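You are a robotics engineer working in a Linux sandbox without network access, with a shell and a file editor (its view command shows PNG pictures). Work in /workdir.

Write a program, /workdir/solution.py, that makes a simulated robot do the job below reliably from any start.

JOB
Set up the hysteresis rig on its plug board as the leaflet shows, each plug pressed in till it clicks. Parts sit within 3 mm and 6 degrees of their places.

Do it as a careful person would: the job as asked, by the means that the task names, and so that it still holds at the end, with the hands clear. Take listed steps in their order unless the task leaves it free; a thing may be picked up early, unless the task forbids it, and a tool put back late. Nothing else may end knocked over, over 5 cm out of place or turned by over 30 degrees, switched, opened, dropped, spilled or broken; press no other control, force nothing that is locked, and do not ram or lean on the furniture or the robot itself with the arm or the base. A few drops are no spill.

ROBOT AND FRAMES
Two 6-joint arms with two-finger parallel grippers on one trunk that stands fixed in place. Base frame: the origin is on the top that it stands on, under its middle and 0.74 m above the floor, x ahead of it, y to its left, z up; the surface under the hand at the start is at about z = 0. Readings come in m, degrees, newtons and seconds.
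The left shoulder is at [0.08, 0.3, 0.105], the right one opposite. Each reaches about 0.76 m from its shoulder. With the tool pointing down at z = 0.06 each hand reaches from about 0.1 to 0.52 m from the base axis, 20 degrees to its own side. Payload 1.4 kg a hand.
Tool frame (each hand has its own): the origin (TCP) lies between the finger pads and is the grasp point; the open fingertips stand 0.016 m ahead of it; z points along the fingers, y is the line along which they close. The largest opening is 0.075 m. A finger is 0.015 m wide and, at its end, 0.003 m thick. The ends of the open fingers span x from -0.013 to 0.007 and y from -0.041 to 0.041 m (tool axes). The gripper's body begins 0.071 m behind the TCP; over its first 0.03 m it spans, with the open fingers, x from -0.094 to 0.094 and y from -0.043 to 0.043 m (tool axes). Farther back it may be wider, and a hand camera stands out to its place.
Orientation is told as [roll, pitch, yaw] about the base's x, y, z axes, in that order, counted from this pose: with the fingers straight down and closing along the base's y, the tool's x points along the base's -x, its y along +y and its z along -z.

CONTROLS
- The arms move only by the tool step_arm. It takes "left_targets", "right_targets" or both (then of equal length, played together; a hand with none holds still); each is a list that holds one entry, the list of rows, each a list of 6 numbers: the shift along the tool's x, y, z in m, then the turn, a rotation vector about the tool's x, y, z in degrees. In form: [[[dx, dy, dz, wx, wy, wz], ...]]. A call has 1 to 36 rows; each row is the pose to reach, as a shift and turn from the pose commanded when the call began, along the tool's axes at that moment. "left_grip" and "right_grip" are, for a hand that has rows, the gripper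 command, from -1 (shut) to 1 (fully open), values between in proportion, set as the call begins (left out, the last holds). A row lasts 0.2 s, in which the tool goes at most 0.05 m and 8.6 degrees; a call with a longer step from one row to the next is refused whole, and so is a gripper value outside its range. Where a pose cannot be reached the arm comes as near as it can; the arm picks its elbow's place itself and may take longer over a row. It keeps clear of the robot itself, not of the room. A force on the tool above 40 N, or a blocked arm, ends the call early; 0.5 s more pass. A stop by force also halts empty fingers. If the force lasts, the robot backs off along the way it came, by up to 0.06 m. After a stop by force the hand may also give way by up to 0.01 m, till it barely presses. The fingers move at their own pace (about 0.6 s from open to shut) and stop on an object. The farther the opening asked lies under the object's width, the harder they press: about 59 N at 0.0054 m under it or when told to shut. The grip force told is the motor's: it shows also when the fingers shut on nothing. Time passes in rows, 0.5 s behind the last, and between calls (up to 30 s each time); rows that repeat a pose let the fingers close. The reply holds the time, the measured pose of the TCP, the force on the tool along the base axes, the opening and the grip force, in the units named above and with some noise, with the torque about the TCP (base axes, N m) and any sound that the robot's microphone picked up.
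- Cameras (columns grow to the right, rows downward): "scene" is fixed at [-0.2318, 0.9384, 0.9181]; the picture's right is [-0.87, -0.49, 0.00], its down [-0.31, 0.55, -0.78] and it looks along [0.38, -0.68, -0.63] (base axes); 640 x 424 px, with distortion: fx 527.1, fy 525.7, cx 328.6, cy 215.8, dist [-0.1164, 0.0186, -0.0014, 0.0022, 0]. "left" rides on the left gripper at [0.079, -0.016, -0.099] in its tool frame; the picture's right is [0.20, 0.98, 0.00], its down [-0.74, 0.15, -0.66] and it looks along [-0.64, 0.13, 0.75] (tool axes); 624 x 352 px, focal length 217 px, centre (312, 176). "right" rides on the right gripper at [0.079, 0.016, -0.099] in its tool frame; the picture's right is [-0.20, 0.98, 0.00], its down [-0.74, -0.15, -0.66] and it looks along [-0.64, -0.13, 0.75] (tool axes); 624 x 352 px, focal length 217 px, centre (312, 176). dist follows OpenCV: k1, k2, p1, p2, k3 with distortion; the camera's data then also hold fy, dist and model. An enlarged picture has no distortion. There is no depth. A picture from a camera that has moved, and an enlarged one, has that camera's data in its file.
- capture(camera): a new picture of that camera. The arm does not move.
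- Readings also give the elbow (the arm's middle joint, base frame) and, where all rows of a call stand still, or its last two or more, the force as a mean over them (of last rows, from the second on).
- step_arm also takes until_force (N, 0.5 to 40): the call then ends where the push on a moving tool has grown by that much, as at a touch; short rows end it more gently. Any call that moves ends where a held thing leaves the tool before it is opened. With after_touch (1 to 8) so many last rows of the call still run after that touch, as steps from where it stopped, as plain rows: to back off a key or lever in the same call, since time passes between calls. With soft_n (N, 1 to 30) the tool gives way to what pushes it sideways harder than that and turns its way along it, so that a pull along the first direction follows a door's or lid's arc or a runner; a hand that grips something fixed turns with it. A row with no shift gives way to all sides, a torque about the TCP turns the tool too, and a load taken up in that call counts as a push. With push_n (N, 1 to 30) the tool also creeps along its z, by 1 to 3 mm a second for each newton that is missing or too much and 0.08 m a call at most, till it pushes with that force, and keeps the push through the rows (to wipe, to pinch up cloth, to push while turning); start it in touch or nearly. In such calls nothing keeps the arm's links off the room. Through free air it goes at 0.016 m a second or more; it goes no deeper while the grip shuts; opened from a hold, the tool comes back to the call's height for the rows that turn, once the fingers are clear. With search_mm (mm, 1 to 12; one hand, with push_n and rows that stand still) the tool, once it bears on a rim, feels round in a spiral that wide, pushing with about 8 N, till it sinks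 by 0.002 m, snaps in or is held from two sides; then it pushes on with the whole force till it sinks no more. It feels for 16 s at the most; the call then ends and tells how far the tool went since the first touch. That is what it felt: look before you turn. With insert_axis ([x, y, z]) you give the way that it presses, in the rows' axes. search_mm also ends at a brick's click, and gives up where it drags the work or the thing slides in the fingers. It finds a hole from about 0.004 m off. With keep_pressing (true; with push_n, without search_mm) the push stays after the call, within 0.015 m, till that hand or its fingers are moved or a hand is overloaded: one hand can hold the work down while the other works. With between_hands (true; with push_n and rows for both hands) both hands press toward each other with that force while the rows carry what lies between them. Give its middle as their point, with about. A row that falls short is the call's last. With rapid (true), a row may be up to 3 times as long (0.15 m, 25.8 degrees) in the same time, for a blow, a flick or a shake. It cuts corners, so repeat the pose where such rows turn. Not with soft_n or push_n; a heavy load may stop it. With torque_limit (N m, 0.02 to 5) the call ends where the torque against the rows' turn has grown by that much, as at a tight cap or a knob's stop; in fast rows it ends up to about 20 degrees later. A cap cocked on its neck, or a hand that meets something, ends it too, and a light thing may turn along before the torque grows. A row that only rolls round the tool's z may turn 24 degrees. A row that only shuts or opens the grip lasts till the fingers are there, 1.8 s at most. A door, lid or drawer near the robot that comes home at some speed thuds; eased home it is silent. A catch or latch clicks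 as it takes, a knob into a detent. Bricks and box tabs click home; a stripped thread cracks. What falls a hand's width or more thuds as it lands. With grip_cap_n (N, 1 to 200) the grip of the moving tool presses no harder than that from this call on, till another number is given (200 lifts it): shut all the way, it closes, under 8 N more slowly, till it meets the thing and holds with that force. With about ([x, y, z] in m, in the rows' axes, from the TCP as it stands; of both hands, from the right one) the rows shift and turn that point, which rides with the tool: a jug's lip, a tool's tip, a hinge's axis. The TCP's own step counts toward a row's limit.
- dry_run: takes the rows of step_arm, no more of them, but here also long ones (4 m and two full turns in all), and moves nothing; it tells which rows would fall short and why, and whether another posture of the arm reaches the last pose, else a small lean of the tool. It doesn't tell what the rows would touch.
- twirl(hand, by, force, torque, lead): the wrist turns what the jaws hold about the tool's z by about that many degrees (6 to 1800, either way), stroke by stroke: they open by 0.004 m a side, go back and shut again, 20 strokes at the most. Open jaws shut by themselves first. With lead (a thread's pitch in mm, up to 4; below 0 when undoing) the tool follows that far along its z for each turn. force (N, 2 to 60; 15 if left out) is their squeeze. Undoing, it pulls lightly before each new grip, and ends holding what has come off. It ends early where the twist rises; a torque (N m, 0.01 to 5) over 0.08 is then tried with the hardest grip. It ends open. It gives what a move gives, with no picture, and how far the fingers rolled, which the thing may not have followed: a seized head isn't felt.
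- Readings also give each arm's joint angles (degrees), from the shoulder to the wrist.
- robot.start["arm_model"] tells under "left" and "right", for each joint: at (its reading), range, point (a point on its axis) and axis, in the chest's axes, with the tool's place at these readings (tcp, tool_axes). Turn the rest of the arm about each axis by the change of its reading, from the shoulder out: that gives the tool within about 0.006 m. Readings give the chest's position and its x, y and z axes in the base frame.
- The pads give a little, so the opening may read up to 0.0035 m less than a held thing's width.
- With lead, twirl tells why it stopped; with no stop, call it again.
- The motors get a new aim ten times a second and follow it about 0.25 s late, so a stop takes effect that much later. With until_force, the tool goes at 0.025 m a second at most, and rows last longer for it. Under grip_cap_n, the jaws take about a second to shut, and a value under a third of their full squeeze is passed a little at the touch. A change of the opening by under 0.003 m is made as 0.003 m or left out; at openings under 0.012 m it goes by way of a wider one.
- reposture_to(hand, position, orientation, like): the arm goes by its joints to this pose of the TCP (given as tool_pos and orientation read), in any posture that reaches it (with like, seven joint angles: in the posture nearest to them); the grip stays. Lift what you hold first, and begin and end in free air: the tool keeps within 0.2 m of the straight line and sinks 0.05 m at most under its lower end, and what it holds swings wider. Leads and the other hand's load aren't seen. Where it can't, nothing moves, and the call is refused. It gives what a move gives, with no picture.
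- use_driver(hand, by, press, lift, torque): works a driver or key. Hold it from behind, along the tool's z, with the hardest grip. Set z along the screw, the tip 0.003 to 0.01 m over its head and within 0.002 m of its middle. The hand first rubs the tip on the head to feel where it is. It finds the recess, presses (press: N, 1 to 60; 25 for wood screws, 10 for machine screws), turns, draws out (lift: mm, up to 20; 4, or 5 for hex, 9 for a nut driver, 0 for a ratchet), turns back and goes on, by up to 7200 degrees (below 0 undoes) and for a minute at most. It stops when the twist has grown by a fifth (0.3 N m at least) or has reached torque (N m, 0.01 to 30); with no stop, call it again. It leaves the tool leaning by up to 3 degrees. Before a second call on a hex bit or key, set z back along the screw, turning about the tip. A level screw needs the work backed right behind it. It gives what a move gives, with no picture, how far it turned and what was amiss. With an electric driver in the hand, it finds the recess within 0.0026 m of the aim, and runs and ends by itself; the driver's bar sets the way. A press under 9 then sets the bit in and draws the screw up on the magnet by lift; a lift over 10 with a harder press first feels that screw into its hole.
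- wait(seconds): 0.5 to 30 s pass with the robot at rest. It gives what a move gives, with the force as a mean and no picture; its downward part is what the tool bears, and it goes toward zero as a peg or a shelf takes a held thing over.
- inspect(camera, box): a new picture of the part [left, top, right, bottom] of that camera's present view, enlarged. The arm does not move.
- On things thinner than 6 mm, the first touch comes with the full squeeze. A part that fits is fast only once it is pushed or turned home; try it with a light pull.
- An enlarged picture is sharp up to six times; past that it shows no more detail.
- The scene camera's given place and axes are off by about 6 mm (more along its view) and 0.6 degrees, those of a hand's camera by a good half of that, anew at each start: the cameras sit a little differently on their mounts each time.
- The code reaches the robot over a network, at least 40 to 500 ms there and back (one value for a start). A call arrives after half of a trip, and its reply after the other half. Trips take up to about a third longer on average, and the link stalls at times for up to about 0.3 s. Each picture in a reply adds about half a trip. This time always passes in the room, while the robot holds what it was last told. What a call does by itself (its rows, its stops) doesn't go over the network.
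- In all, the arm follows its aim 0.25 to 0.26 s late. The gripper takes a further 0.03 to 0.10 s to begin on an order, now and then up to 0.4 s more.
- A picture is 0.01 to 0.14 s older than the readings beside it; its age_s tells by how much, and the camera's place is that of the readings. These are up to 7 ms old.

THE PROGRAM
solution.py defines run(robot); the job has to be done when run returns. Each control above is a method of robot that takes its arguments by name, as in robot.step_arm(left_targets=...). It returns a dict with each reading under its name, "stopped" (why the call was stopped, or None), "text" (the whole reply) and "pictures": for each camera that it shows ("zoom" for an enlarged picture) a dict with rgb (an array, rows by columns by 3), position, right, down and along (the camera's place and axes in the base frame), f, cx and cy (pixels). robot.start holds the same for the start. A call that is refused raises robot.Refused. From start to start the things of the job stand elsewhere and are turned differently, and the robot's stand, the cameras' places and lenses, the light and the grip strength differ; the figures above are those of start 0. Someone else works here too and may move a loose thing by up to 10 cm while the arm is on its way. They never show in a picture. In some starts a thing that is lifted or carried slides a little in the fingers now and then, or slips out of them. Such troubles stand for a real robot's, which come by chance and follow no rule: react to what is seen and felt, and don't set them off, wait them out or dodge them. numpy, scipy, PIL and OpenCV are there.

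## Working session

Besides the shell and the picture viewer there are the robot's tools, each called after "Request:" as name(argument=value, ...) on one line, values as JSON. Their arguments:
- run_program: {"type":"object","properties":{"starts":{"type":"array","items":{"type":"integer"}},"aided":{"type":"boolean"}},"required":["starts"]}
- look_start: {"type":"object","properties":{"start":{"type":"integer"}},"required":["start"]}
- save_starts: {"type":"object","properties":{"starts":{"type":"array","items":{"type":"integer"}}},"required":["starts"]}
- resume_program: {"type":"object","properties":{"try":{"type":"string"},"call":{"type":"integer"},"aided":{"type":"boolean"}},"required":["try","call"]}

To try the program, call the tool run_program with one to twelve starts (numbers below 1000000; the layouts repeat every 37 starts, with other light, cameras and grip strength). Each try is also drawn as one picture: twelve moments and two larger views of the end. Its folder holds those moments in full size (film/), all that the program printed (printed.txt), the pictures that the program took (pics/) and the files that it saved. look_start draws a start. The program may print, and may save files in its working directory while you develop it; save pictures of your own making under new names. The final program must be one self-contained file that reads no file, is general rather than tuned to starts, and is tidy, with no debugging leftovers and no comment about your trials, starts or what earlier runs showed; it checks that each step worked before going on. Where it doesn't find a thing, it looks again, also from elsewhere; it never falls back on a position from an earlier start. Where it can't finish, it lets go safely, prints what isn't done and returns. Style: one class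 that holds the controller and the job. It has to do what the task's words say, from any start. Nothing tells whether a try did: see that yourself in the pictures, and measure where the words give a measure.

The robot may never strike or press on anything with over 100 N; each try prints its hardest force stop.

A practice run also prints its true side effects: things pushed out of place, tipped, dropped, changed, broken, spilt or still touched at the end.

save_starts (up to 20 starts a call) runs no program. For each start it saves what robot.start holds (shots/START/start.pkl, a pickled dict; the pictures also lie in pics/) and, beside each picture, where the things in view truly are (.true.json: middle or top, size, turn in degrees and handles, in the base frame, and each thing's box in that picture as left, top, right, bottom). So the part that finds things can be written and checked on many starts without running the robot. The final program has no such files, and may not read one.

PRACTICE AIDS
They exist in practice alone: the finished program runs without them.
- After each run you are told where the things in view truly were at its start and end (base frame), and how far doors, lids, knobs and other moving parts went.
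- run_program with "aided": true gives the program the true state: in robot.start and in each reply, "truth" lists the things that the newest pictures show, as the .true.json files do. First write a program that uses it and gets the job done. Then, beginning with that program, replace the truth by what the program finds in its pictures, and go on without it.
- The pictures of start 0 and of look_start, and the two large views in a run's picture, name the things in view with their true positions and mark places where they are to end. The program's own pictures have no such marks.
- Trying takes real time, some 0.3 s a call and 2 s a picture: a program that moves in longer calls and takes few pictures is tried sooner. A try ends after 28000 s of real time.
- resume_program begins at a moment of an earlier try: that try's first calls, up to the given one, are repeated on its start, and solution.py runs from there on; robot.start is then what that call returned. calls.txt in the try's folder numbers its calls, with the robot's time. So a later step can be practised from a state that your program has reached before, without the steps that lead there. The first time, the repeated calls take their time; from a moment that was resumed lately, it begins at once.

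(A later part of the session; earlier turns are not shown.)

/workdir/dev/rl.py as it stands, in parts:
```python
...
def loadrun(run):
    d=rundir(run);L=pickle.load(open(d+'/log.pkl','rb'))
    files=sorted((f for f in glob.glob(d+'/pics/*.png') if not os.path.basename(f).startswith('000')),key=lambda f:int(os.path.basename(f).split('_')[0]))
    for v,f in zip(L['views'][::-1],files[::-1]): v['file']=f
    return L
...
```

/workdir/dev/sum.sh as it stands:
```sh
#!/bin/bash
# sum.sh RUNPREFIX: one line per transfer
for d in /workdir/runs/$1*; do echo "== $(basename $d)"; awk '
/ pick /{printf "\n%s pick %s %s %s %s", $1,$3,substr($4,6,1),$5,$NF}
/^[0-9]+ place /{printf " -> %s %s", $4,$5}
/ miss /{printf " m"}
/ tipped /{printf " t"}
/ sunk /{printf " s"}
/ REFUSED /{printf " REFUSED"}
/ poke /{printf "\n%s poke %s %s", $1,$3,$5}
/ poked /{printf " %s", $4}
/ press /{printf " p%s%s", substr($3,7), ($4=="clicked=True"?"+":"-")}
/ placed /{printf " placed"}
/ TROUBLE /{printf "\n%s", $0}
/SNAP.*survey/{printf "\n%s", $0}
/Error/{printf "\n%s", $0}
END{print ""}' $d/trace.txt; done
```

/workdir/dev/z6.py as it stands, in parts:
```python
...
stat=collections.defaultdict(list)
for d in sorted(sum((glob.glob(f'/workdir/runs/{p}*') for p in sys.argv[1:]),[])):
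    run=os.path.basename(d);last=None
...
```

Request:
run_program(starts=[145,121,124,126,119,118,125,74,75,76,77,79])

```text
start 145: the program ran to its end; ended at 1127 s after 595 calls; force stops 0; side effects: none; picture: runs/050_start145/film.png
truly, at the start (base frame, m): plug board middle [0.349, 0.062, 0.019], turned -85.0 degrees; ferrite core middle [0.441, 0.282, 0.043], turned 33.0 degrees; red coil middle [0.366, 0.405, 0.028], turned -157.0 degrees; blue coil middle [0.46, 0.438, 0.026], turned -149.0 degrees; ferrite yoke middle [0.271, 0.383, 0.019], turned 25.0 degrees; fuse plug middle [0.354, -0.131, 0.009], turned 108.0 degrees; yellow resistor plug middle [0.212, -0.294, 0.009], turned 155.0 degrees; orange resistor plug middle [0.421, -0.188, 0.027], turned -90.0 degrees; capacitor plug middle [0.355, -0.188, 0.027], turned -90.0 degrees; link plug middle [0.423, -0.379, 0.009], turned 155.0 degrees; link plug middle [0.352, -0.357, 0.009], turned 98.0 degrees; link plug middle [0.224, -0.24, 0.009], turned 96.0 degrees; link plug middle [0.421, -0.24, 0.027], turned -90.0 degrees; link plug middle [0.421, -0.292, 0.027], turned -90.0 degrees; coil board middle [0.376, 0.344, 0.004], turned -93.0 degrees; plug block middle [0.355, -0.24, 0.01], turned -90.0 degrees
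truly, at the end (base frame, m): plug board middle [0.349, 0.062, 0.019], turned -85.0 degrees; ferrite core middle [0.389, 0.064, 0.061], turned -85.0 degrees; red coil middle [0.386, 0.098, 0.066], turned -175.0 degrees; blue coil middle [0.392, 0.03, 0.066], turned 95.0 degrees; ferrite yoke middle [0.389, 0.064, 0.103], turned -85.0 degrees; fuse plug middle [0.377, 0.204, 0.033], turned 95.0 degrees; orange resistor plug middle [0.4, -0.075, 0.033], turned -85.0 degrees; capacitor plug middle [0.307, -0.062, 0.033], turned -85.0 degrees; link plug middle [0.397, -0.027, 0.033], turned 95.0 degrees; link plug middle [0.298, 0.057, 0.033], turned -85.0 degrees; link plug middle [0.302, -0.003, 0.033], turned -85.0 degrees; link plug middle [0.293, 0.117, 0.033], turned -85.0 degrees; link plug middle [0.381, 0.157, 0.033], turned 95.0 degrees; yellow lens cloth middle [0.28, -0.532, 0.022], its own corners [[0.246, -0.451, 0.001], [0.237, -0.524, 0.018], [0.296, -0.665, 0.001], [0.249, -0.548, 0.028]], 18% lying open; coil board middle [0.376, 0.344, 0.004], turned -93.0 degrees; blue t-shirt middle [0.287, 0.623, 0.044], its own corners (two of the hem, then the upper outer ends) [[0.193, 0.614, 0.003], [0.297, 0.641, 0.002], [0.206, 0.494, 0.012], [0.218, 0.682, 0.001]], the middle of its top edge [0.397, 0.59, 0.005], 12% lying open
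The hysteresis rig is set up.
done 13 cpu 588

start 121: the program ran to its end; ended at 941 s after 504 calls; force stops 0; side effects: none; picture: runs/050_start121/film.png
truly, at the start (base frame, m): plug board middle [0.325, -0.004, 0.019], turned 94.0 degrees; ferrite core middle [0.51, 0.366, 0.01], turned -87.0 degrees; red coil middle [0.439, 0.262, 0.028], turned 116.0 degrees; blue coil middle [0.351, 0.235, 0.028], turned -84.0 degrees; ferrite yoke middle [0.241, 0.256, 0.019], turned -113.0 degrees; fuse plug middle [0.355, -0.342, 0.027], turned -90.0 degrees; yellow resistor plug middle [0.289, -0.29, 0.027], turned -90.0 degrees; orange resistor plug middle [0.421, -0.238, 0.027], turned -90.0 degrees; capacitor plug middle [0.427, -0.185, 0.011], turned 94.0 degrees; link plug middle [0.289, -0.238, 0.027], turned -90.0 degrees; link plug middle [0.271, -0.398, 0.009], turned 66.0 degrees; link plug middle [0.478, -0.255, 0.009], turned 15.0 degrees; link plug middle [0.421, -0.29, 0.027], turned -90.0 degrees; link plug middle [0.421, -0.342, 0.027], turned -90.0 degrees; plug block middle [0.355, -0.29, 0.01], turned -90.0 degrees; coil board middle [0.353, 0.302, 0.004], turned -91.0 degrees
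truly, at the end (base frame, m): plug board middle [0.325, -0.004, 0.019], turned 94.0 degrees; ferrite core middle [0.284, -0.008, 0.061], turned 94.0 degrees; red coil middle [0.287, -0.042, 0.066], turned 94.0 degrees; blue coil middle [0.283, 0.026, 0.066], turned -86.0 degrees; ferrite yoke middle [0.285, -0.008, 0.103], turned -86.0 degrees; fuse plug middle [0.295, -0.147, 0.034], turned -86.0 degrees; yellow resistor plug middle [0.385, -0.12, 0.033], turned -86.0 degrees; orange resistor plug middle [0.275, 0.133, 0.034], turned -86.0 degrees; capacitor plug middle [0.368, 0.119, 0.033], turned -86.0 degrees; link plug middle [0.373, 0.059, 0.034], turned -86.0 degrees; link plug middle [0.381, -0.061, 0.033], turned 94.0 degrees; link plug middle [0.292, -0.099, 0.033], turned -86.0 degrees; link plug middle [0.278, 0.085, 0.033], turned -86.0 degrees; link plug middle [0.377, -0.001, 0.034], turned 94.0 degrees; blue t-shirt middle [0.287, 0.573, 0.044], its own corners (two of the hem, then the upper outer ends) [[0.193, 0.564, 0.003], [0.297, 0.591, 0.002], [0.206, 0.444, 0.012], [0.218, 0.632, 0.001]], the middle of its top edge [0.397, 0.54, 0.005], 12% lying open; yellow lens cloth middle [0.28, -0.582, 0.022], its own corners [[0.246, -0.501, 0.001], [0.237, -0.574, 0.018], [0.296, -0.715, 0.001], [0.249, -0.598, 0.028]], 18% lying open
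The hysteresis rig is set up.
done 13 cpu 316

start 124: the program ran to its end; ended at 1162 s after 634 calls; force stops 0; side effects: none; picture: runs/050_start124/film.png
truly, at the start (base frame, m): plug board middle [0.325, -0.05, 0.019], turned -90.0 degrees; ferrite core middle [0.449, 0.164, 0.01], turned 74.0 degrees; red coil middle [0.393, 0.261, 0.028], turned -109.0 degrees; blue coil middle [0.386, 0.336, 0.025], turned 86.0 degrees; ferrite yoke middle [0.192, 0.232, 0.019], turned 55.0 degrees; fuse plug middle [0.305, -0.392, 0.027], turned -90.0 degrees; yellow resistor plug middle [0.257, -0.475, 0.009], turned -113.0 degrees; orange resistor plug middle [0.371, -0.288, 0.027], turned -90.0 degrees; capacitor plug middle [0.428, -0.251, 0.009], turned -100.0 degrees; link plug middle [0.239, -0.288, 0.027], turned -90.0 degrees; link plug middle [0.282, -0.237, 0.013], turned 90.0 degrees; link plug middle [0.305, -0.34, 0.027], turned -90.0 degrees; link plug middle [0.371, -0.34, 0.027], turned -90.0 degrees; link plug middle [0.371, -0.392, 0.027], turned -90.0 degrees; plug block middle [0.305, -0.34, 0.01], turned -90.0 degrees; hysteresis rig leaflet middle [0.575, -0.272, 0.133], turned -89.0 degrees
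truly, at the end (base frame, m): plug board middle [0.325, -0.05, 0.019], turned -90.0 degrees; ferrite core middle [0.364, -0.049, 0.061], turned 90.0 degrees; red coil middle [0.365, -0.015, 0.066], turned 180.0 degrees; blue coil middle [0.364, -0.083, 0.066], turned 90.0 degrees; ferrite yoke middle [0.365, -0.05, 0.103], turned 90.0 degrees; fuse plug middle [0.365, 0.09, 0.033], turned 90.0 degrees; yellow resistor plug middle [0.273, 0.07, 0.033], turned -90.0 degrees; orange resistor plug middle [0.364, -0.19, 0.034], turned -90.0 degrees; capacitor plug middle [0.273, -0.17, 0.033], turned -90.0 degrees; link plug middle [0.365, 0.042, 0.033], turned -90.0 degrees; link plug middle [0.273, -0.11, 0.033], turned 90.0 degrees; link plug middle [0.273, 0.01, 0.033], turned -90.0 degrees; link plug middle [0.365, -0.142, 0.033], turned -90.0 degrees; link plug middle [0.273, -0.05, 0.033], turned -90.0 degrees; blue t-shirt middle [0.237, 0.523, 0.044], its own corners (two of the hem, then the upper outer ends) [[0.143, 0.514, 0.003], [0.247, 0.541, 0.002], [0.156, 0.394, 0.012], [0.168, 0.582, 0.001]], the middle of its top edge [0.347, 0.49, 0.005], 12% lying open; plug block middle [0.305, -0.342, 0.01], turned -89.0 degrees
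Looking again: stopped in row 5 (left hand): the held thing left the tool; the commanded pose is now the measured one
The hysteresis rig is set up.
done 13 cpu 303

start 126: the program ran to its end; ended at 1207 s after 596 calls; force stops 0; side effects: none; picture: runs/050_start126/film.png
truly, at the start (base frame, m): plug board middle [0.325, 0.0, 0.019], turned -90.0 degrees; ferrite core middle [0.337, 0.432, 0.01], turned -159.0 degrees; red coil middle [0.24, 0.388, 0.026], turned -29.0 degrees; blue coil middle [0.323, 0.234, 0.028], turned 10.0 degrees; ferrite yoke middle [0.241, 0.232, 0.022], turned -121.0 degrees; fuse plug middle [0.305, -0.342, 0.027], turned -90.0 degrees; yellow resistor plug middle [0.313, -0.42, 0.009], turned 99.0 degrees; orange resistor plug middle [0.248, -0.398, 0.009], turned -102.0 degrees; capacitor plug middle [0.254, -0.187, 0.013], turned 90.0 degrees; link plug middle [0.239, -0.238, 0.027], turned -90.0 degrees; link plug middle [0.239, -0.342, 0.027], turned -90.0 degrees; link plug middle [0.441, -0.305, 0.009], turned -178.0 degrees; link plug middle [0.437, -0.235, 0.009], turned 2.0 degrees; link plug middle [0.371, -0.342, 0.027], turned -90.0 degrees; coil board middle [0.315, 0.296, 0.004], turned -88.0 degrees; plug block middle [0.305, -0.29, 0.01], turned -90.0 degrees
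truly, at the end (base frame, m): plug board middle [0.325, 0.0, 0.019], turned -90.0 degrees; ferrite core middle [0.364, -0.001, 0.061], turned 90.0 degrees; red coil middle [0.365, 0.033, 0.066], turned 0.0 degrees; blue coil middle [0.364, -0.035, 0.066], turned -90.0 degrees; ferrite yoke middle [0.365, -0.001, 0.103], turned 90.0 degrees; fuse plug middle [0.365, 0.14, 0.033], turned 90.0 degrees; yellow resistor plug middle [0.273, 0.12, 0.034], turned -90.0 degrees; orange resistor plug middle [0.365, -0.14, 0.034], turned 90.0 degrees; capacitor plug middle [0.273, -0.12, 0.034], turned 90.0 degrees; link plug middle [0.273, 0.0, 0.033], turned -90.0 degrees; link plug middle [0.273, 0.06, 0.033], turned -90.0 degrees; link plug middle [0.365, -0.092, 0.033], turned 90.0 degrees; link plug middle [0.273, -0.06, 0.033], turned -90.0 degrees; link plug middle [0.365, 0.092, 0.033], turned -90.0 degrees; blue t-shirt middle [0.237, 0.573, 0.044], its own corners (two of the hem, then the upper outer ends) [[0.143, 0.564, 0.003], [0.247, 0.591, 0.002], [0.156, 0.444, 0.012], [0.168, 0.632, 0.001]], the middle of its top edge [0.347, 0.54, 0.005], 12% lying open; yellow lens cloth middle [0.23, -0.582, 0.022], its own corners [[0.196, -0.501, 0.001], [0.187, -0.574, 0.018], [0.246, -0.715, 0.001], [0.199, -0.598, 0.028]], 18% lying open
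The hysteresis rig is set up.
done 13 cpu 397

start 119: the program ran to its end; ended at 939 s after 539 calls; force stops 0; side effects: none; picture: runs/050_start119/film.png
truly, at the start (base frame, m): plug board middle [0.315, 0.054, 0.019], turned -6.0 degrees; ferrite core middle [0.356, 0.394, 0.043], turned 64.0 degrees; red coil middle [0.343, 0.255, 0.026], turned -70.0 degrees; blue coil middle [0.451, 0.445, 0.025], turned -81.0 degrees; ferrite yoke middle [0.268, 0.384, 0.022], turned 148.0 degrees; fuse plug middle [0.491, -0.296, 0.009], turned -20.0 degrees; yellow resistor plug middle [0.289, -0.24, 0.027], turned -90.0 degrees; orange resistor plug middle [0.421, -0.188, 0.027], turned -90.0 degrees; capacitor plug middle [0.355, -0.188, 0.027], turned -90.0 degrees; link plug middle [0.481, -0.241, 0.009], turned 120.0 degrees; link plug middle [0.413, -0.344, 0.009], turned -37.0 degrees; link plug middle [0.355, -0.24, 0.027], turned -90.0 degrees; link plug middle [0.421, -0.24, 0.027], turned -90.0 degrees; link plug middle [0.421, -0.292, 0.027], turned -90.0 degrees; plug block middle [0.355, -0.24, 0.01], turned -90.0 degrees; coil board middle [0.351, 0.35, 0.004], turned -93.0 degrees
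truly, at the end (base frame, m): plug board middle [0.316, 0.055, 0.019], turned -6.0 degrees; ferrite core middle [0.32, 0.095, 0.061], turned -6.0 degrees; red coil middle [0.287, 0.099, 0.066], turned -96.0 degrees; blue coil middle [0.354, 0.092, 0.066], turned 174.0 degrees; ferrite yoke middle [0.321, 0.095, 0.103], turned 174.0 degrees; fuse plug middle [0.18, 0.11, 0.033], turned -6.0 degrees; yellow resistor plug middle [0.191, 0.016, 0.033], turned 174.0 degrees; orange resistor plug middle [0.459, 0.08, 0.033], turned -6.0 degrees; capacitor plug middle [0.429, -0.009, 0.033], turned 174.0 degrees; link plug middle [0.25, 0.01, 0.033], turned 174.0 degrees; link plug middle [0.31, 0.003, 0.033], turned 174.0 degrees; link plug middle [0.411, 0.085, 0.034], turned -6.0 degrees; link plug middle [0.37, -0.003, 0.033], turned 174.0 degrees; link plug middle [0.228, 0.104, 0.034], turned 174.0 degrees; yellow lens cloth middle [0.28, -0.532, 0.022], its own corners [[0.246, -0.451, 0.001], [0.237, -0.524, 0.018], [0.296, -0.665, 0.001], [0.249, -0.548, 0.028]], 18% lying open; coil board middle [0.351, 0.35, 0.004], turned -93.0 degrees
The hysteresis rig is set up.
done 13 cpu 349

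start 118: the program ran to its end; ended at 1100 s after 583 calls; force stops 0; side effects: none; picture: runs/050_start118/film.png
truly, at the start (base frame, m): plug board middle [0.368, 0.064, 0.019], turned -89.0 degrees; ferrite core middle [0.34, 0.418, 0.043], turned -3.0 degrees; red coil middle [0.361, 0.3, 0.028], turned -37.0 degrees; blue coil middle [0.344, 0.369, 0.028], turned -177.0 degrees; ferrite yoke middle [0.25, 0.347, 0.019], turned -24.0 degrees; fuse plug middle [0.284, -0.367, 0.009], turned -127.0 degrees; yellow resistor plug middle [0.415, -0.131, 0.009], turned 173.0 degrees; orange resistor plug middle [0.464, -0.136, 0.009], turned 174.0 degrees; capacitor plug middle [0.345, -0.131, 0.009], turned -137.0 degrees; link plug middle [0.205, -0.212, 0.009], turned 180.0 degrees; link plug middle [0.289, -0.292, 0.027], turned -90.0 degrees; link plug middle [0.355, -0.24, 0.027], turned -90.0 degrees; link plug middle [0.498, -0.308, 0.009], turned -169.0 degrees; link plug middle [0.421, -0.292, 0.027], turned -90.0 degrees; plug block middle [0.355, -0.24, 0.01], turned -90.0 degrees; coil board middle [0.349, 0.351, 0.004], turned -87.0 degrees
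truly, at the end (base frame, m): plug board middle [0.368, 0.064, 0.019], turned -89.0 degrees; ferrite core middle [0.408, 0.064, 0.061], turned -89.0 degrees; red coil middle [0.408, 0.098, 0.066], turned -89.0 degrees; blue coil middle [0.409, 0.03, 0.066], turned 1.0 degrees; ferrite yoke middle [0.408, 0.063, 0.103], turned 91.0 degrees; fuse plug middle [0.405, 0.204, 0.034], turned -89.0 degrees; yellow resistor plug middle [0.313, 0.183, 0.033], turned 91.0 degrees; orange resistor plug middle [0.41, -0.076, 0.033], turned -89.0 degrees; capacitor plug middle [0.318, -0.057, 0.033], turned 91.0 degrees; link plug middle [0.409, -0.028, 0.033], turned -89.0 degrees; link plug middle [0.406, 0.156, 0.033], turned 91.0 degrees; link plug middle [0.316, 0.063, 0.033], turned -89.0 degrees; link plug middle [0.317, 0.003, 0.033], turned 91.0 degrees; link plug middle [0.315, 0.123, 0.033], turned -89.0 degrees; yellow lens cloth middle [0.28, -0.532, 0.022], its own corners [[0.246, -0.451, 0.001], [0.237, -0.524, 0.018], [0.296, -0.665, 0.001], [0.249, -0.548, 0.028]], 18% lying open; coil board middle [0.349, 0.351, 0.004], turned -87.0 degrees
The hysteresis rig is set up.
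done 13 cpu 612

start 125: the program ran to its end; ended at 1243 s after 754 calls; force stops 0; side effects: none; picture: runs/050_start125/film.png
truly, at the start (base frame, m): plug board middle [0.27, 0.031, 0.019], turned -6.0 degrees; ferrite core middle [0.387, 0.277, 0.043], turned -51.0 degrees; red coil middle [0.234, 0.19, 0.025], turned 123.0 degrees; blue coil middle [0.278, 0.342, 0.028], turned -80.0 degrees; ferrite yoke middle [0.196, 0.297, 0.022], turned 97.0 degrees; fuse plug middle [0.275, -0.415, 0.009], turned 54.0 degrees; yellow resistor plug middle [0.409, -0.168, 0.009], turned -46.0 degrees; orange resistor plug middle [0.371, -0.238, 0.027], turned -90.0 degrees; capacitor plug middle [0.384, -0.42, 0.009], turned -27.0 degrees; link plug middle [0.155, -0.349, 0.009], turned 76.0 degrees; link plug middle [0.239, -0.342, 0.027], turned -90.0 degrees; link plug middle [0.371, -0.29, 0.027], turned -90.0 degrees; link plug middle [0.371, -0.342, 0.027], turned -90.0 degrees; plug block middle [0.305, -0.29, 0.01], turned -90.0 degrees; coil board middle [0.281, 0.299, 0.004], turned -80.0 degrees; hysteresis rig leaflet middle [0.576, -0.242, 0.133], turned -91.0 degrees
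truly, at the end (base frame, m): plug board middle [0.27, 0.031, 0.019], turned -6.0 degrees; ferrite core middle [0.275, 0.071, 0.061], turned -6.0 degrees; red coil middle [0.241, 0.075, 0.066], turned 174.0 degrees; blue coil middle [0.309, 0.068, 0.066], turned -96.0 degrees; ferrite yoke middle [0.275, 0.071, 0.103], turned 174.0 degrees; fuse plug middle [0.135, 0.085, 0.033], turned -6.0 degrees; yellow resistor plug middle [0.146, -0.009, 0.034], turned -6.0 degrees; orange resistor plug middle [0.414, 0.056, 0.034], turned 174.0 degrees; capacitor plug middle [0.385, -0.033, 0.033], turned -6.0 degrees; link plug middle [0.205, -0.015, 0.034], turned 174.0 degrees; link plug middle [0.183, 0.08, 0.033], turned -6.0 degrees; link plug middle [0.265, -0.021, 0.034], turned 174.0 degrees; link plug middle [0.366, 0.062, 0.033], turned -6.0 degrees; link plug middle [0.325, -0.027, 0.034], turned 174.0 degrees; blue t-shirt middle [0.237, 0.573, 0.044], its own corners (two of the hem, then the upper outer ends) [[0.143, 0.564, 0.003], [0.247, 0.591, 0.002], [0.156, 0.444, 0.012], [0.168, 0.632, 0.001]], the middle of its top edge [0.347, 0.54, 0.005], 12% lying open; yellow lens cloth middle [0.23, -0.582, 0.021], its own corners [[0.196, -0.502, 0.001], [0.187, -0.574, 0.018], [0.246, -0.715, 0.001], [0.199, -0.598, 0.028]], 18% lying open
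Looking again: stopped in row 4 (right hand): the held thing left the tool; the commanded pose is now the measured one
The hysteresis rig is set up.
done 13 cpu 446

start 74: the program ran to its end; ended at 1027 s after 559 calls; force stops 0; side effects: none; picture: runs/050_start74/film.png
truly, at the start (base frame, m): plug board middle [0.306, 0.039, 0.019], turned 169.0 degrees; ferrite core middle [0.368, 0.313, 0.043], turned 29.0 degrees; red coil middle [0.46, 0.268, 0.026], turned 84.0 degrees; blue coil middle [0.366, 0.407, 0.028], turned -94.0 degrees; ferrite yoke middle [0.283, 0.427, 0.022], turned -179.0 degrees; fuse plug middle [0.355, -0.294, 0.027], turned -88.0 degrees; yellow resistor plug middle [0.287, -0.244, 0.027], turned -88.0 degrees; orange resistor plug middle [0.371, -0.1, 0.009], turned 80.0 degrees; capacitor plug middle [0.351, -0.19, 0.027], turned -88.0 degrees; link plug middle [0.285, -0.193, 0.027], turned -88.0 degrees; link plug middle [0.204, -0.293, 0.009], turned -61.0 degrees; link plug middle [0.353, -0.242, 0.027], turned -88.0 degrees; link plug middle [0.419, -0.24, 0.027], turned -88.0 degrees; link plug middle [0.462, -0.366, 0.009], turned -63.0 degrees; plug block middle [0.353, -0.242, 0.01], turned -88.0 degrees; coil board middle [0.359, 0.365, 0.004], turned -94.0 degrees
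truly, at the end (base frame, m): plug board middle [0.306, 0.039, 0.019], turned 169.0 degrees; ferrite core middle [0.299, 0.0, 0.061], turned -11.0 degrees; red coil middle [0.332, -0.006, 0.066], turned -101.0 degrees; blue coil middle [0.265, 0.007, 0.066], turned -101.0 degrees; ferrite yoke middle [0.299, 0.0, 0.103], turned 168.0 degrees; fuse plug middle [0.435, -0.028, 0.034], turned 169.0 degrees; yellow resistor plug middle [0.434, 0.066, 0.033], turned 169.0 degrees; orange resistor plug middle [0.161, 0.026, 0.034], turned 169.0 degrees; capacitor plug middle [0.198, 0.112, 0.034], turned -11.0 degrees; link plug middle [0.257, 0.101, 0.034], turned -11.0 degrees; link plug middle [0.388, -0.019, 0.033], turned 169.0 degrees; link plug middle [0.375, 0.078, 0.033], turned -11.0 degrees; link plug middle [0.316, 0.089, 0.033], turned 169.0 degrees; link plug middle [0.208, 0.017, 0.034], turned 169.0 degrees; yellow lens cloth middle [0.28, -0.532, 0.022], its own corners [[0.246, -0.451, 0.001], [0.237, -0.524, 0.018], [0.296, -0.665, 0.001], [0.249, -0.548, 0.028]], 18% lying open; coil board middle [0.359, 0.365, 0.004], turned -94.0 degrees
The hysteresis rig is set up.
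done 13 cpu 290

start 75: the program ran to its end; ended at 1055 s after 555 calls; force stops 0; side effects: none; picture: runs/050_start75/film.png
truly, at the start (base frame, m): plug board middle [0.38, -0.094, 0.019], turned -86.0 degrees; ferrite core middle [0.446, 0.119, 0.043], turned 159.0 degrees; red coil middle [0.363, 0.267, 0.028], turned 80.0 degrees; blue coil middle [0.285, 0.288, 0.025], turned 87.0 degrees; ferrite yoke middle [0.245, 0.182, 0.019], turned 134.0 degrees; fuse plug middle [0.355, -0.442, 0.027], turned -90.0 degrees; yellow resistor plug middle [0.289, -0.39, 0.027], turned -90.0 degrees; orange resistor plug middle [0.352, -0.284, 0.009], turned -115.0 degrees; capacitor plug middle [0.42, -0.282, 0.009], turned -103.0 degrees; link plug middle [0.289, -0.338, 0.027], turned -90.0 degrees; link plug middle [0.289, -0.442, 0.027], turned -90.0 degrees; link plug middle [0.264, -0.517, 0.009], turned -75.0 degrees; link plug middle [0.421, -0.39, 0.027], turned -90.0 degrees; link plug middle [0.502, -0.325, 0.009], turned 4.0 degrees; plug block middle [0.355, -0.39, 0.01], turned -90.0 degrees; coil board middle [0.355, 0.19, 0.004], turned -90.0 degrees
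truly, at the end (base frame, m): plug board middle [0.38, -0.094, 0.019], turned -86.0 degrees; ferrite core middle [0.419, -0.091, 0.061], turned 94.0 degrees; red coil middle [0.417, -0.057, 0.066], turned -86.0 degrees; blue coil middle [0.422, -0.125, 0.066], turned -86.0 degrees; ferrite yoke middle [0.42, -0.09, 0.103], turned 93.0 degrees; yellow resistor plug middle [0.32, 0.022, 0.033], turned 94.0 degrees; orange resistor plug middle [0.429, -0.231, 0.033], turned 94.0 degrees; capacitor plug middle [0.336, -0.217, 0.034], turned -86.0 degrees; link plug middle [0.414, 0.001, 0.034], turned -86.0 degrees; link plug middle [0.324, -0.038, 0.033], turned 94.0 degrees; link plug middle [0.328, -0.097, 0.033], turned -86.0 degrees; link plug middle [0.426, -0.183, 0.033], turned 94.0 degrees; link plug middle [0.332, -0.157, 0.033], turned 94.0 degrees; blue t-shirt middle [0.287, 0.473, 0.044], its own corners (two of the hem, then the upper outer ends) [[0.193, 0.464, 0.003], [0.297, 0.491, 0.002], [0.206, 0.344, 0.012], [0.218, 0.532, 0.001]], the middle of its top edge [0.397, 0.44, 0.005], 12% lying open; plug block middle [0.355, -0.39, 0.01], turned -90.0 degrees; yellow lens cloth middle [0.28, -0.682, 0.022], its own corners [[0.247, -0.601, 0.001], [0.237, -0.674, 0.018], [0.296, -0.815, 0.001], [0.249, -0.699, 0.028]], 18% lying open
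The hysteresis rig is set up.
done 13 cpu 297

start 76: the program ran to its end; ended at 1373 s after 804 calls; force stops 0; side effects: none; picture: runs/050_start76/film.png
truly, at the start (base frame, m): plug board middle [0.292, 0.064, 0.019], turned -92.0 degrees; ferrite core middle [0.253, 0.38, 0.043], turned 99.0 degrees; red coil middle [0.4, 0.422, 0.028], turned 142.0 degrees; blue coil middle [0.32, 0.341, 0.028], turned -61.0 degrees; ferrite yoke middle [0.188, 0.353, 0.019], turned 104.0 degrees; fuse plug middle [0.292, -0.353, 0.009], turned -56.0 degrees; yellow resistor plug middle [0.243, -0.238, 0.027], turned -89.0 degrees; orange resistor plug middle [0.374, -0.184, 0.027], turned -89.0 degrees; capacitor plug middle [0.413, -0.344, 0.009], turned 11.0 degrees; link plug middle [0.309, -0.186, 0.027], turned -89.0 degrees; link plug middle [0.185, -0.336, 0.009], turned -66.0 degrees; link plug middle [0.309, -0.237, 0.027], turned -89.0 degrees; link plug middle [0.221, -0.126, 0.009], turned -171.0 degrees; link plug middle [0.376, -0.288, 0.027], turned -89.0 degrees; plug block middle [0.309, -0.237, 0.01], turned -89.0 degrees; coil board middle [0.304, 0.354, 0.004], turned -87.0 degrees
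truly, at the end (base frame, m): plug board middle [0.292, 0.064, 0.019], turned -92.0 degrees; ferrite core middle [0.332, 0.062, 0.061], turned 88.0 degrees; red coil middle [0.332, 0.096, 0.066], turned 88.0 degrees; blue coil middle [0.331, 0.029, 0.066], turned 178.0 degrees; ferrite yoke middle [0.332, 0.062, 0.103], turned -92.0 degrees; fuse plug middle [0.337, 0.203, 0.033], turned 88.0 degrees; yellow resistor plug middle [0.244, 0.186, 0.033], turned -92.0 degrees; orange resistor plug middle [0.327, -0.077, 0.034], turned -92.0 degrees; capacitor plug middle [0.236, -0.054, 0.034], turned -92.0 degrees; link plug middle [0.336, 0.155, 0.033], turned -92.0 degrees; link plug middle [0.33, -0.029, 0.033], turned -92.0 degrees; link plug middle [0.241, 0.066, 0.034], turned -92.0 degrees; link plug middle [0.238, 0.006, 0.033], turned -92.0 degrees; link plug middle [0.243, 0.126, 0.033], turned -92.0 degrees; yellow lens cloth middle [0.23, -0.532, 0.022], its own corners [[0.196, -0.451, 0.001], [0.187, -0.524, 0.018], [0.246, -0.665, 0.001], [0.199, -0.548, 0.028]], 18% lying open; coil board middle [0.304, 0.355, 0.004], turned -87.0 degrees
Looking again: the ferrite core has slid in the fingers
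Looking again: the arm fell short
The hysteresis rig is set up.
done 13 cpu 523

start 77: the program ran to its end; ended at 947 s after 520 calls; force stops 0; side effects: none; picture: runs/050_start77/film.png
truly, at the start (base frame, m): plug board middle [0.358, -0.068, 0.019], turned -94.0 degrees; ferrite core middle [0.442, 0.164, 0.043], turned -36.0 degrees; red coil middle [0.356, 0.199, 0.028], turned -92.0 degrees; blue coil middle [0.461, 0.322, 0.026], turned -101.0 degrees; ferrite yoke middle [0.266, 0.221, 0.022], turned -33.0 degrees; fuse plug middle [0.355, -0.392, 0.027], turned -90.0 degrees; yellow resistor plug middle [0.289, -0.34, 0.027], turned -90.0 degrees; orange resistor plug middle [0.479, -0.43, 0.009], turned 160.0 degrees; capacitor plug middle [0.355, -0.288, 0.027], turned -90.0 degrees; link plug middle [0.289, -0.288, 0.027], turned -90.0 degrees; link plug middle [0.433, -0.458, 0.009], turned 10.0 degrees; link plug middle [0.355, -0.34, 0.027], turned -90.0 degrees; link plug middle [0.421, -0.34, 0.027], turned -90.0 degrees; link plug middle [0.495, -0.335, 0.009], turned -116.0 degrees; plug block middle [0.355, -0.34, 0.01], turned -90.0 degrees; coil board middle [0.352, 0.242, 0.004], turned -92.0 degrees
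truly, at the end (base frame, m): plug board middle [0.357, -0.068, 0.019], turned -94.0 degrees; ferrite core middle [0.397, -0.07, 0.061], turned -94.0 degrees; red coil middle [0.399, -0.036, 0.066], turned -94.0 degrees; blue coil middle [0.395, -0.104, 0.066], turned -94.0 degrees; ferrite yoke middle [0.397, -0.07, 0.103], turned 86.0 degrees; fuse plug middle [0.406, 0.069, 0.033], turned 86.0 degrees; yellow resistor plug middle [0.313, 0.055, 0.033], turned 86.0 degrees; orange resistor plug middle [0.388, -0.21, 0.034], turned -94.0 degrees; capacitor plug middle [0.298, -0.185, 0.033], turned -94.0 degrees; link plug middle [0.309, -0.005, 0.034], turned -94.0 degrees; link plug middle [0.302, -0.125, 0.033], turned -94.0 degrees; link plug middle [0.391, -0.162, 0.034], turned -94.0 degrees; link plug middle [0.403, 0.021, 0.034], turned -94.0 degrees; link plug middle [0.306, -0.065, 0.033], turned 86.0 degrees; blue t-shirt middle [0.287, 0.523, 0.044], its own corners (two of the hem, then the upper outer ends) [[0.193, 0.514, 0.003], [0.297, 0.541, 0.002], [0.206, 0.394, 0.012], [0.218, 0.582, 0.001]], the middle of its top edge [0.397, 0.49, 0.005], 12% lying open; plug block middle [0.355, -0.34, 0.01], turned -90.0 degrees
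The hysteresis rig is set up.
done 13 cpu 280

start 79: the program ran to its end; ended at 1112 s after 559 calls; force stops 0; side effects: none; picture: runs/050_start79/film.png
truly, at the start (base frame, m): plug board middle [0.364, 0.017, 0.019], turned -88.0 degrees; ferrite core middle [0.427, 0.338, 0.043], turned -150.0 degrees; red coil middle [0.423, 0.252, 0.028], turned 73.0 degrees; blue coil middle [0.348, 0.337, 0.028], turned -92.0 degrees; ferrite yoke middle [0.259, 0.323, 0.022], turned -57.0 degrees; fuse plug middle [0.355, -0.342, 0.027], turned -90.0 degrees; yellow resistor plug middle [0.289, -0.29, 0.027], turned -90.0 degrees; orange resistor plug middle [0.421, -0.238, 0.027], turned -90.0 degrees; capacitor plug middle [0.245, -0.188, 0.009], turned 176.0 degrees; link plug middle [0.23, -0.253, 0.009], turned 89.0 degrees; link plug middle [0.207, -0.369, 0.009], turned 115.0 degrees; link plug middle [0.355, -0.29, 0.027], turned -90.0 degrees; link plug middle [0.421, -0.29, 0.027], turned -90.0 degrees; link plug middle [0.303, -0.411, 0.009], turned -155.0 degrees; plug block middle [0.355, -0.29, 0.01], turned -90.0 degrees; coil board middle [0.342, 0.295, 0.004], turned -92.0 degrees
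truly, at the end (base frame, m): plug board middle [0.364, 0.017, 0.019], turned -88.0 degrees; ferrite core middle [0.403, 0.017, 0.061], turned 92.0 degrees; red coil middle [0.402, 0.051, 0.066], turned 2.0 degrees; blue coil middle [0.405, -0.017, 0.066], turned 92.0 degrees; ferrite yoke middle [0.404, 0.017, 0.103], turned -88.0 degrees; fuse plug middle [0.399, 0.158, 0.033], turned 92.0 degrees; yellow resistor plug middle [0.308, 0.135, 0.033], turned 92.0 degrees; orange resistor plug middle [0.408, -0.122, 0.033], turned -88.0 degrees; link plug middle [0.314, -0.045, 0.033], turned -88.0 degrees; link plug middle [0.407, -0.074, 0.034], turned -88.0 degrees; link plug middle [0.4, 0.11, 0.034], turned -88.0 degrees; link plug middle [0.31, 0.075, 0.033], turned 92.0 degrees; link plug middle [0.312, 0.015, 0.033], turned -88.0 degrees; blue t-shirt middle [0.287, 0.573, 0.044], its own corners (two of the hem, then the upper outer ends) [[0.193, 0.564, 0.003], [0.297, 0.591, 0.002], [0.206, 0.444, 0.012], [0.218, 0.632, 0.001]], the middle of its top edge [0.397, 0.54, 0.005], 12% lying open; yellow lens cloth middle [0.28, -0.582, 0.022], its own corners [[0.246, -0.501, 0.001], [0.237, -0.574, 0.018], [0.296, -0.715, 0.001], [0.249, -0.598, 0.028]], 18% lying open; coil board middle [0.342, 0.295, 0.004], turned -92.0 degrees
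The hysteresis rig is set up.
done 13 cpu 446
```

```bash
cd /workdir; ls runs/050_start145 | grep -v snap_; ls runs/050_start145/film; for s in 124 125 76; do echo == $s; grep -n "TROUBLE" -B7 runs/050_start$s/trace.txt | grep -v "pict\|credit" | cut -c1-250; done; bash dev/sum.sh 050_start76 | tail -14;  bash dev/sum.sh 050_start125 | tail -22
```

```text
calls.txt
film
film.png
log.pkl
pics
printed.txt
solution.py
trace.txt
00_0s.png
01_23s.png
02_51s.png
03_108s.png
04_170s.png
05_213s.png
06_281s.png
07_404s.png
08_549s.png
09_735s.png
10_921s.png
11_1127s.png
== 124
768-867   move l 4  [ 0.8 -0.4 -2.5  0.  -0.2 -0. ] F [ 1.6  0.6 -2.1] w42.6  
770-867  fit 162 held(0.03) blue 0.59 n119 c0.56 [-0.2 -0.4  0.2 -0.2  0.1 -0. ]
772-867 place blue cost=2.13 on=board goal=True pose=[359 -88  66] z[0. 0. 1.] x[-0. -1.  0.] tool=[359 -83  83] z[-0.  -0.5 -0.9] x[ 0.   0.9 -0.5]
773-867 SNAP 472 insert
774-870   move l 27  [ 46.6 355.3 -63.3   7.7  27.  145.8] F [-0.6  0.3 -0.3] w0.0 stopped in row 5 (left hand): the held thing left the tool; the commanded pose is now the measured one stopped in row 5 (left hand): the held thing left the tool; the 
775:870 TROUBLE stopped in row 5 (left hand): the held thing left the tool; the commanded pose is now the measured one 
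== 125
319-394  fit 98  link 0.68 n77 c0.93 [ 0.1  0.2 -0.6 -0.  -0.  -0.1]
320-395   move r 2  [-0.1 -0.2  0.6 -0.2 -0.1 -0.1] F [-1.6 -0.3  1.4] w45.1  
321-396   move r 4 T [ 1.1 -0.5  1.3 -0.1  0.  -0.2] F [-1.4 -0.3  2.2] w45.1  
323-396  fit 99  link 0.71 n49 c1.00 [ 0.5  0.  -1.  -0.  -0.1  0.6]
324-397   move r 1 T [ 1.2  0.1  0.6 -0.1 -0.3 -0.1] F [0.2 1.7 1.6] w35.2  
325-399   move r 4  [ 1.8 -0.3 -1.3  0.2 -0.4 -0.1] F [-0.6  0.6 -1.6] w0.0 stopped in row 4 (right hand): the held thing left the tool; the commanded pose is now the measured one stopped in row 4 (right hand): the held thing left the tool; the comma
326:399 TROUBLE stopped in row 4 (right hand): the held thing left the tool; the commanded pose is now the measured one 
== 76
784-879   move l 6 T [ 0.2  2.2 11.   0.3 -0.7  0.5] F [-0.8 -0.1 21.9] w17.9  
785-879 feel height=5 lag=11
786-879 tipped signs=(1, -1) room=20.9 entered=False
787-880   move l 4 T [ 0.6  1.  -0.2  0.4 -0.3  0.4] F [-6.4  4.7 -6.9] w17.9  
788-882   move l 5 T [ 4.4  4.3  0.8  1.8 -2.   0.1] F [-4.4  4.7 -4.3] w17.9  
790-882  fit 169 held(0.18) core 0.55 n80 c1.00 [ -1.5  -0.1 -13.3  -2.9  -0.1   0. ]
791:882 TROUBLE the ferrite core has slid in the fingers 
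--
1085-1177  fit 252  board 0.89 n105 c1.00 [ 0.9  1.1  0.6  0.  -0.   0.2]
1086-1177  fit 252  blue 0.73 n82 c1.00 [-0.8 -0.4 -0.3  0.9  0.1 -0. ]
1087-1177 placed blue on=board goal=True clicked=False miss=[-0.7 -0.4 -0.3  0.9  0.1 -0. ]
1088-1177 SNAP 676 transfer
1089-1177 pick yoke hand=left cost=3.68 tool=[192 355  29] z[ 0.2  0.3 -0.9] x[ 0.3 -0.9 -0.2] width=0.02 gap=0.007 on=None
1090-1184   move l 29  [ 9.9 -4.7  5.5 -0.4 -0.9 -6.2] F [ 1.8 -1.   1.4] w33.5  left hand out of reach, approached as far as the arm can: row 27 (row 27: the arm would meet the robot's body; short by 0.003 m and 2.0 degrees)
1091:1184 TROUBLE the arm fell short 
711 pick green r cost=12.7 on=None -> cost=9.7 on=None
757 pick green r cost=8.2 on=None -> cost=4.59 on=block placed
792 pick green r cost=2.3 on=block -> cost=1 on=board p12+ placed
822 pick core l cost=2.62 on=None -> cost=1.01 on=board t t
882 TROUBLE the ferrite core has slid in the fingers 
885 SNAP 479 survey -> cost=3.14 on=board t t t placed
1062 pick red l cost=3.89 on=None -> cost=5.74 on=None
1090 pick red l cost=4.01 on=None -> cost=2.13 on=board t placed
1132 pick blue l cost=4.01 on=None -> cost=2.16 on=board t placed
1177 pick yoke l cost=3.68 on=None
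1184 TROUBLE the arm fell short 
1184 SNAP 677 survey
1260 pick yoke l cost=4.96 on=None -> cost=3.79 on=None
1315 pick yoke l cost=2.28 on=None -> cost=1.22 on=board t placed
284 pick link r cost=2.3 on=block -> cost=1 on=board m p20+ placed
321 pick link r cost=16 on=None -> cost=10.1 on=None
376 pick link r cost=8.44 on=None
399 TROUBLE stopped in row 4 (right hand): the held thing left the tool; the commanded pose is now the measured one 
400 SNAP 236 survey
470 pick link r cost=11.8 on=None -> cost=9.91 on=None
519 pick link r cost=8.41 on=None -> cost=4.8 on=block placed
556 pick link r cost=2.3 on=block -> cost=1 on=board p16+ placed
586 pick orange r cost=3.38 on=block -> cost=1.55 on=board s p16+ placed
617 pick green r cost=11.8 on=None -> cost=10.3 on=None
667 pick green r cost=8.4 on=None -> cost=4.83 on=block placed
703 pick green r cost=2.32 on=block -> cost=1.01 on=board m m m p16+ placed
752 pick white r cost=11.7 on=None -> cost=9.79 on=None
803 pick white r cost=8.29 on=None -> cost=4.67 on=block placed
841 pick white r cost=2.3 on=block -> cost=1 on=board m m m p16+ placed
897 pick yellow r cost=11.8 on=None -> cost=10.3 on=None
948 pick yellow r cost=8.4 on=None -> cost=4.66 on=block s placed
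992 pick yellow r cost=2.3 on=block -> cost=1 on=board m m m m p24+ placed
1046 pick core l cost=2.62 on=None -> cost=1.36 on=board t placed
1085 pick red r cost=5.27 on=None -> cost=2.17 on=board t placed
1139 pick blue l cost=5.29 on=None -> cost=2.18 on=board t placed
1191 pick yoke l cost=2.07 on=None -> cost=1.04 on=board t placed
```

View /workdir/runs/050_start145/film.png

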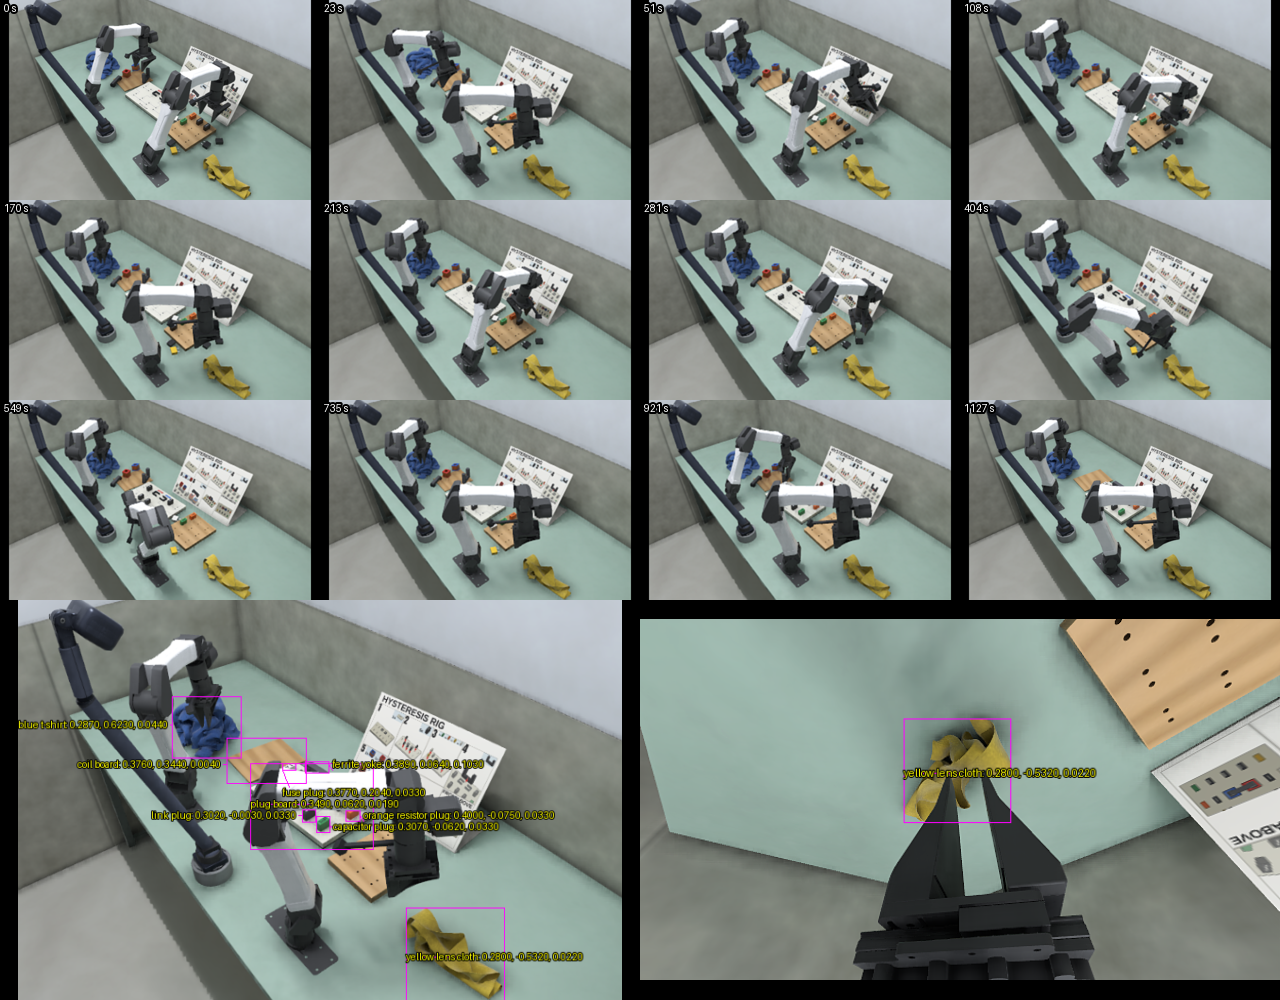

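```bash
cd /workdir; cat > dev/last.py <<'E'
# last.py RUN...: the last three pictures of each run, side by side
import sys,glob,os,cv2,numpy as np
rows=[]
for d in sorted(sum((glob.glob(f'/workdir/runs/{p}') for p in sys.argv[1:]),[])):
    files=sorted(glob.glob(d+'/pics/*.png'),key=lambda f:int(os.path.basename(f).split('_')[0]))[-3:]
    ims=[cv2.resize(cv2.imread(f),(624,352)) for f in files]
    cv2.putText(ims[0],os.path.basename(d),(5,20),0,.7,(0,0,255),2);rows.append(np.hstack(ims))
cv2.imwrite('/workdir/viz/last.png',np.vstack(rows))
E
python dev/last.py 050_start145 050_start75 050_start79
```

```text
(no output)
```

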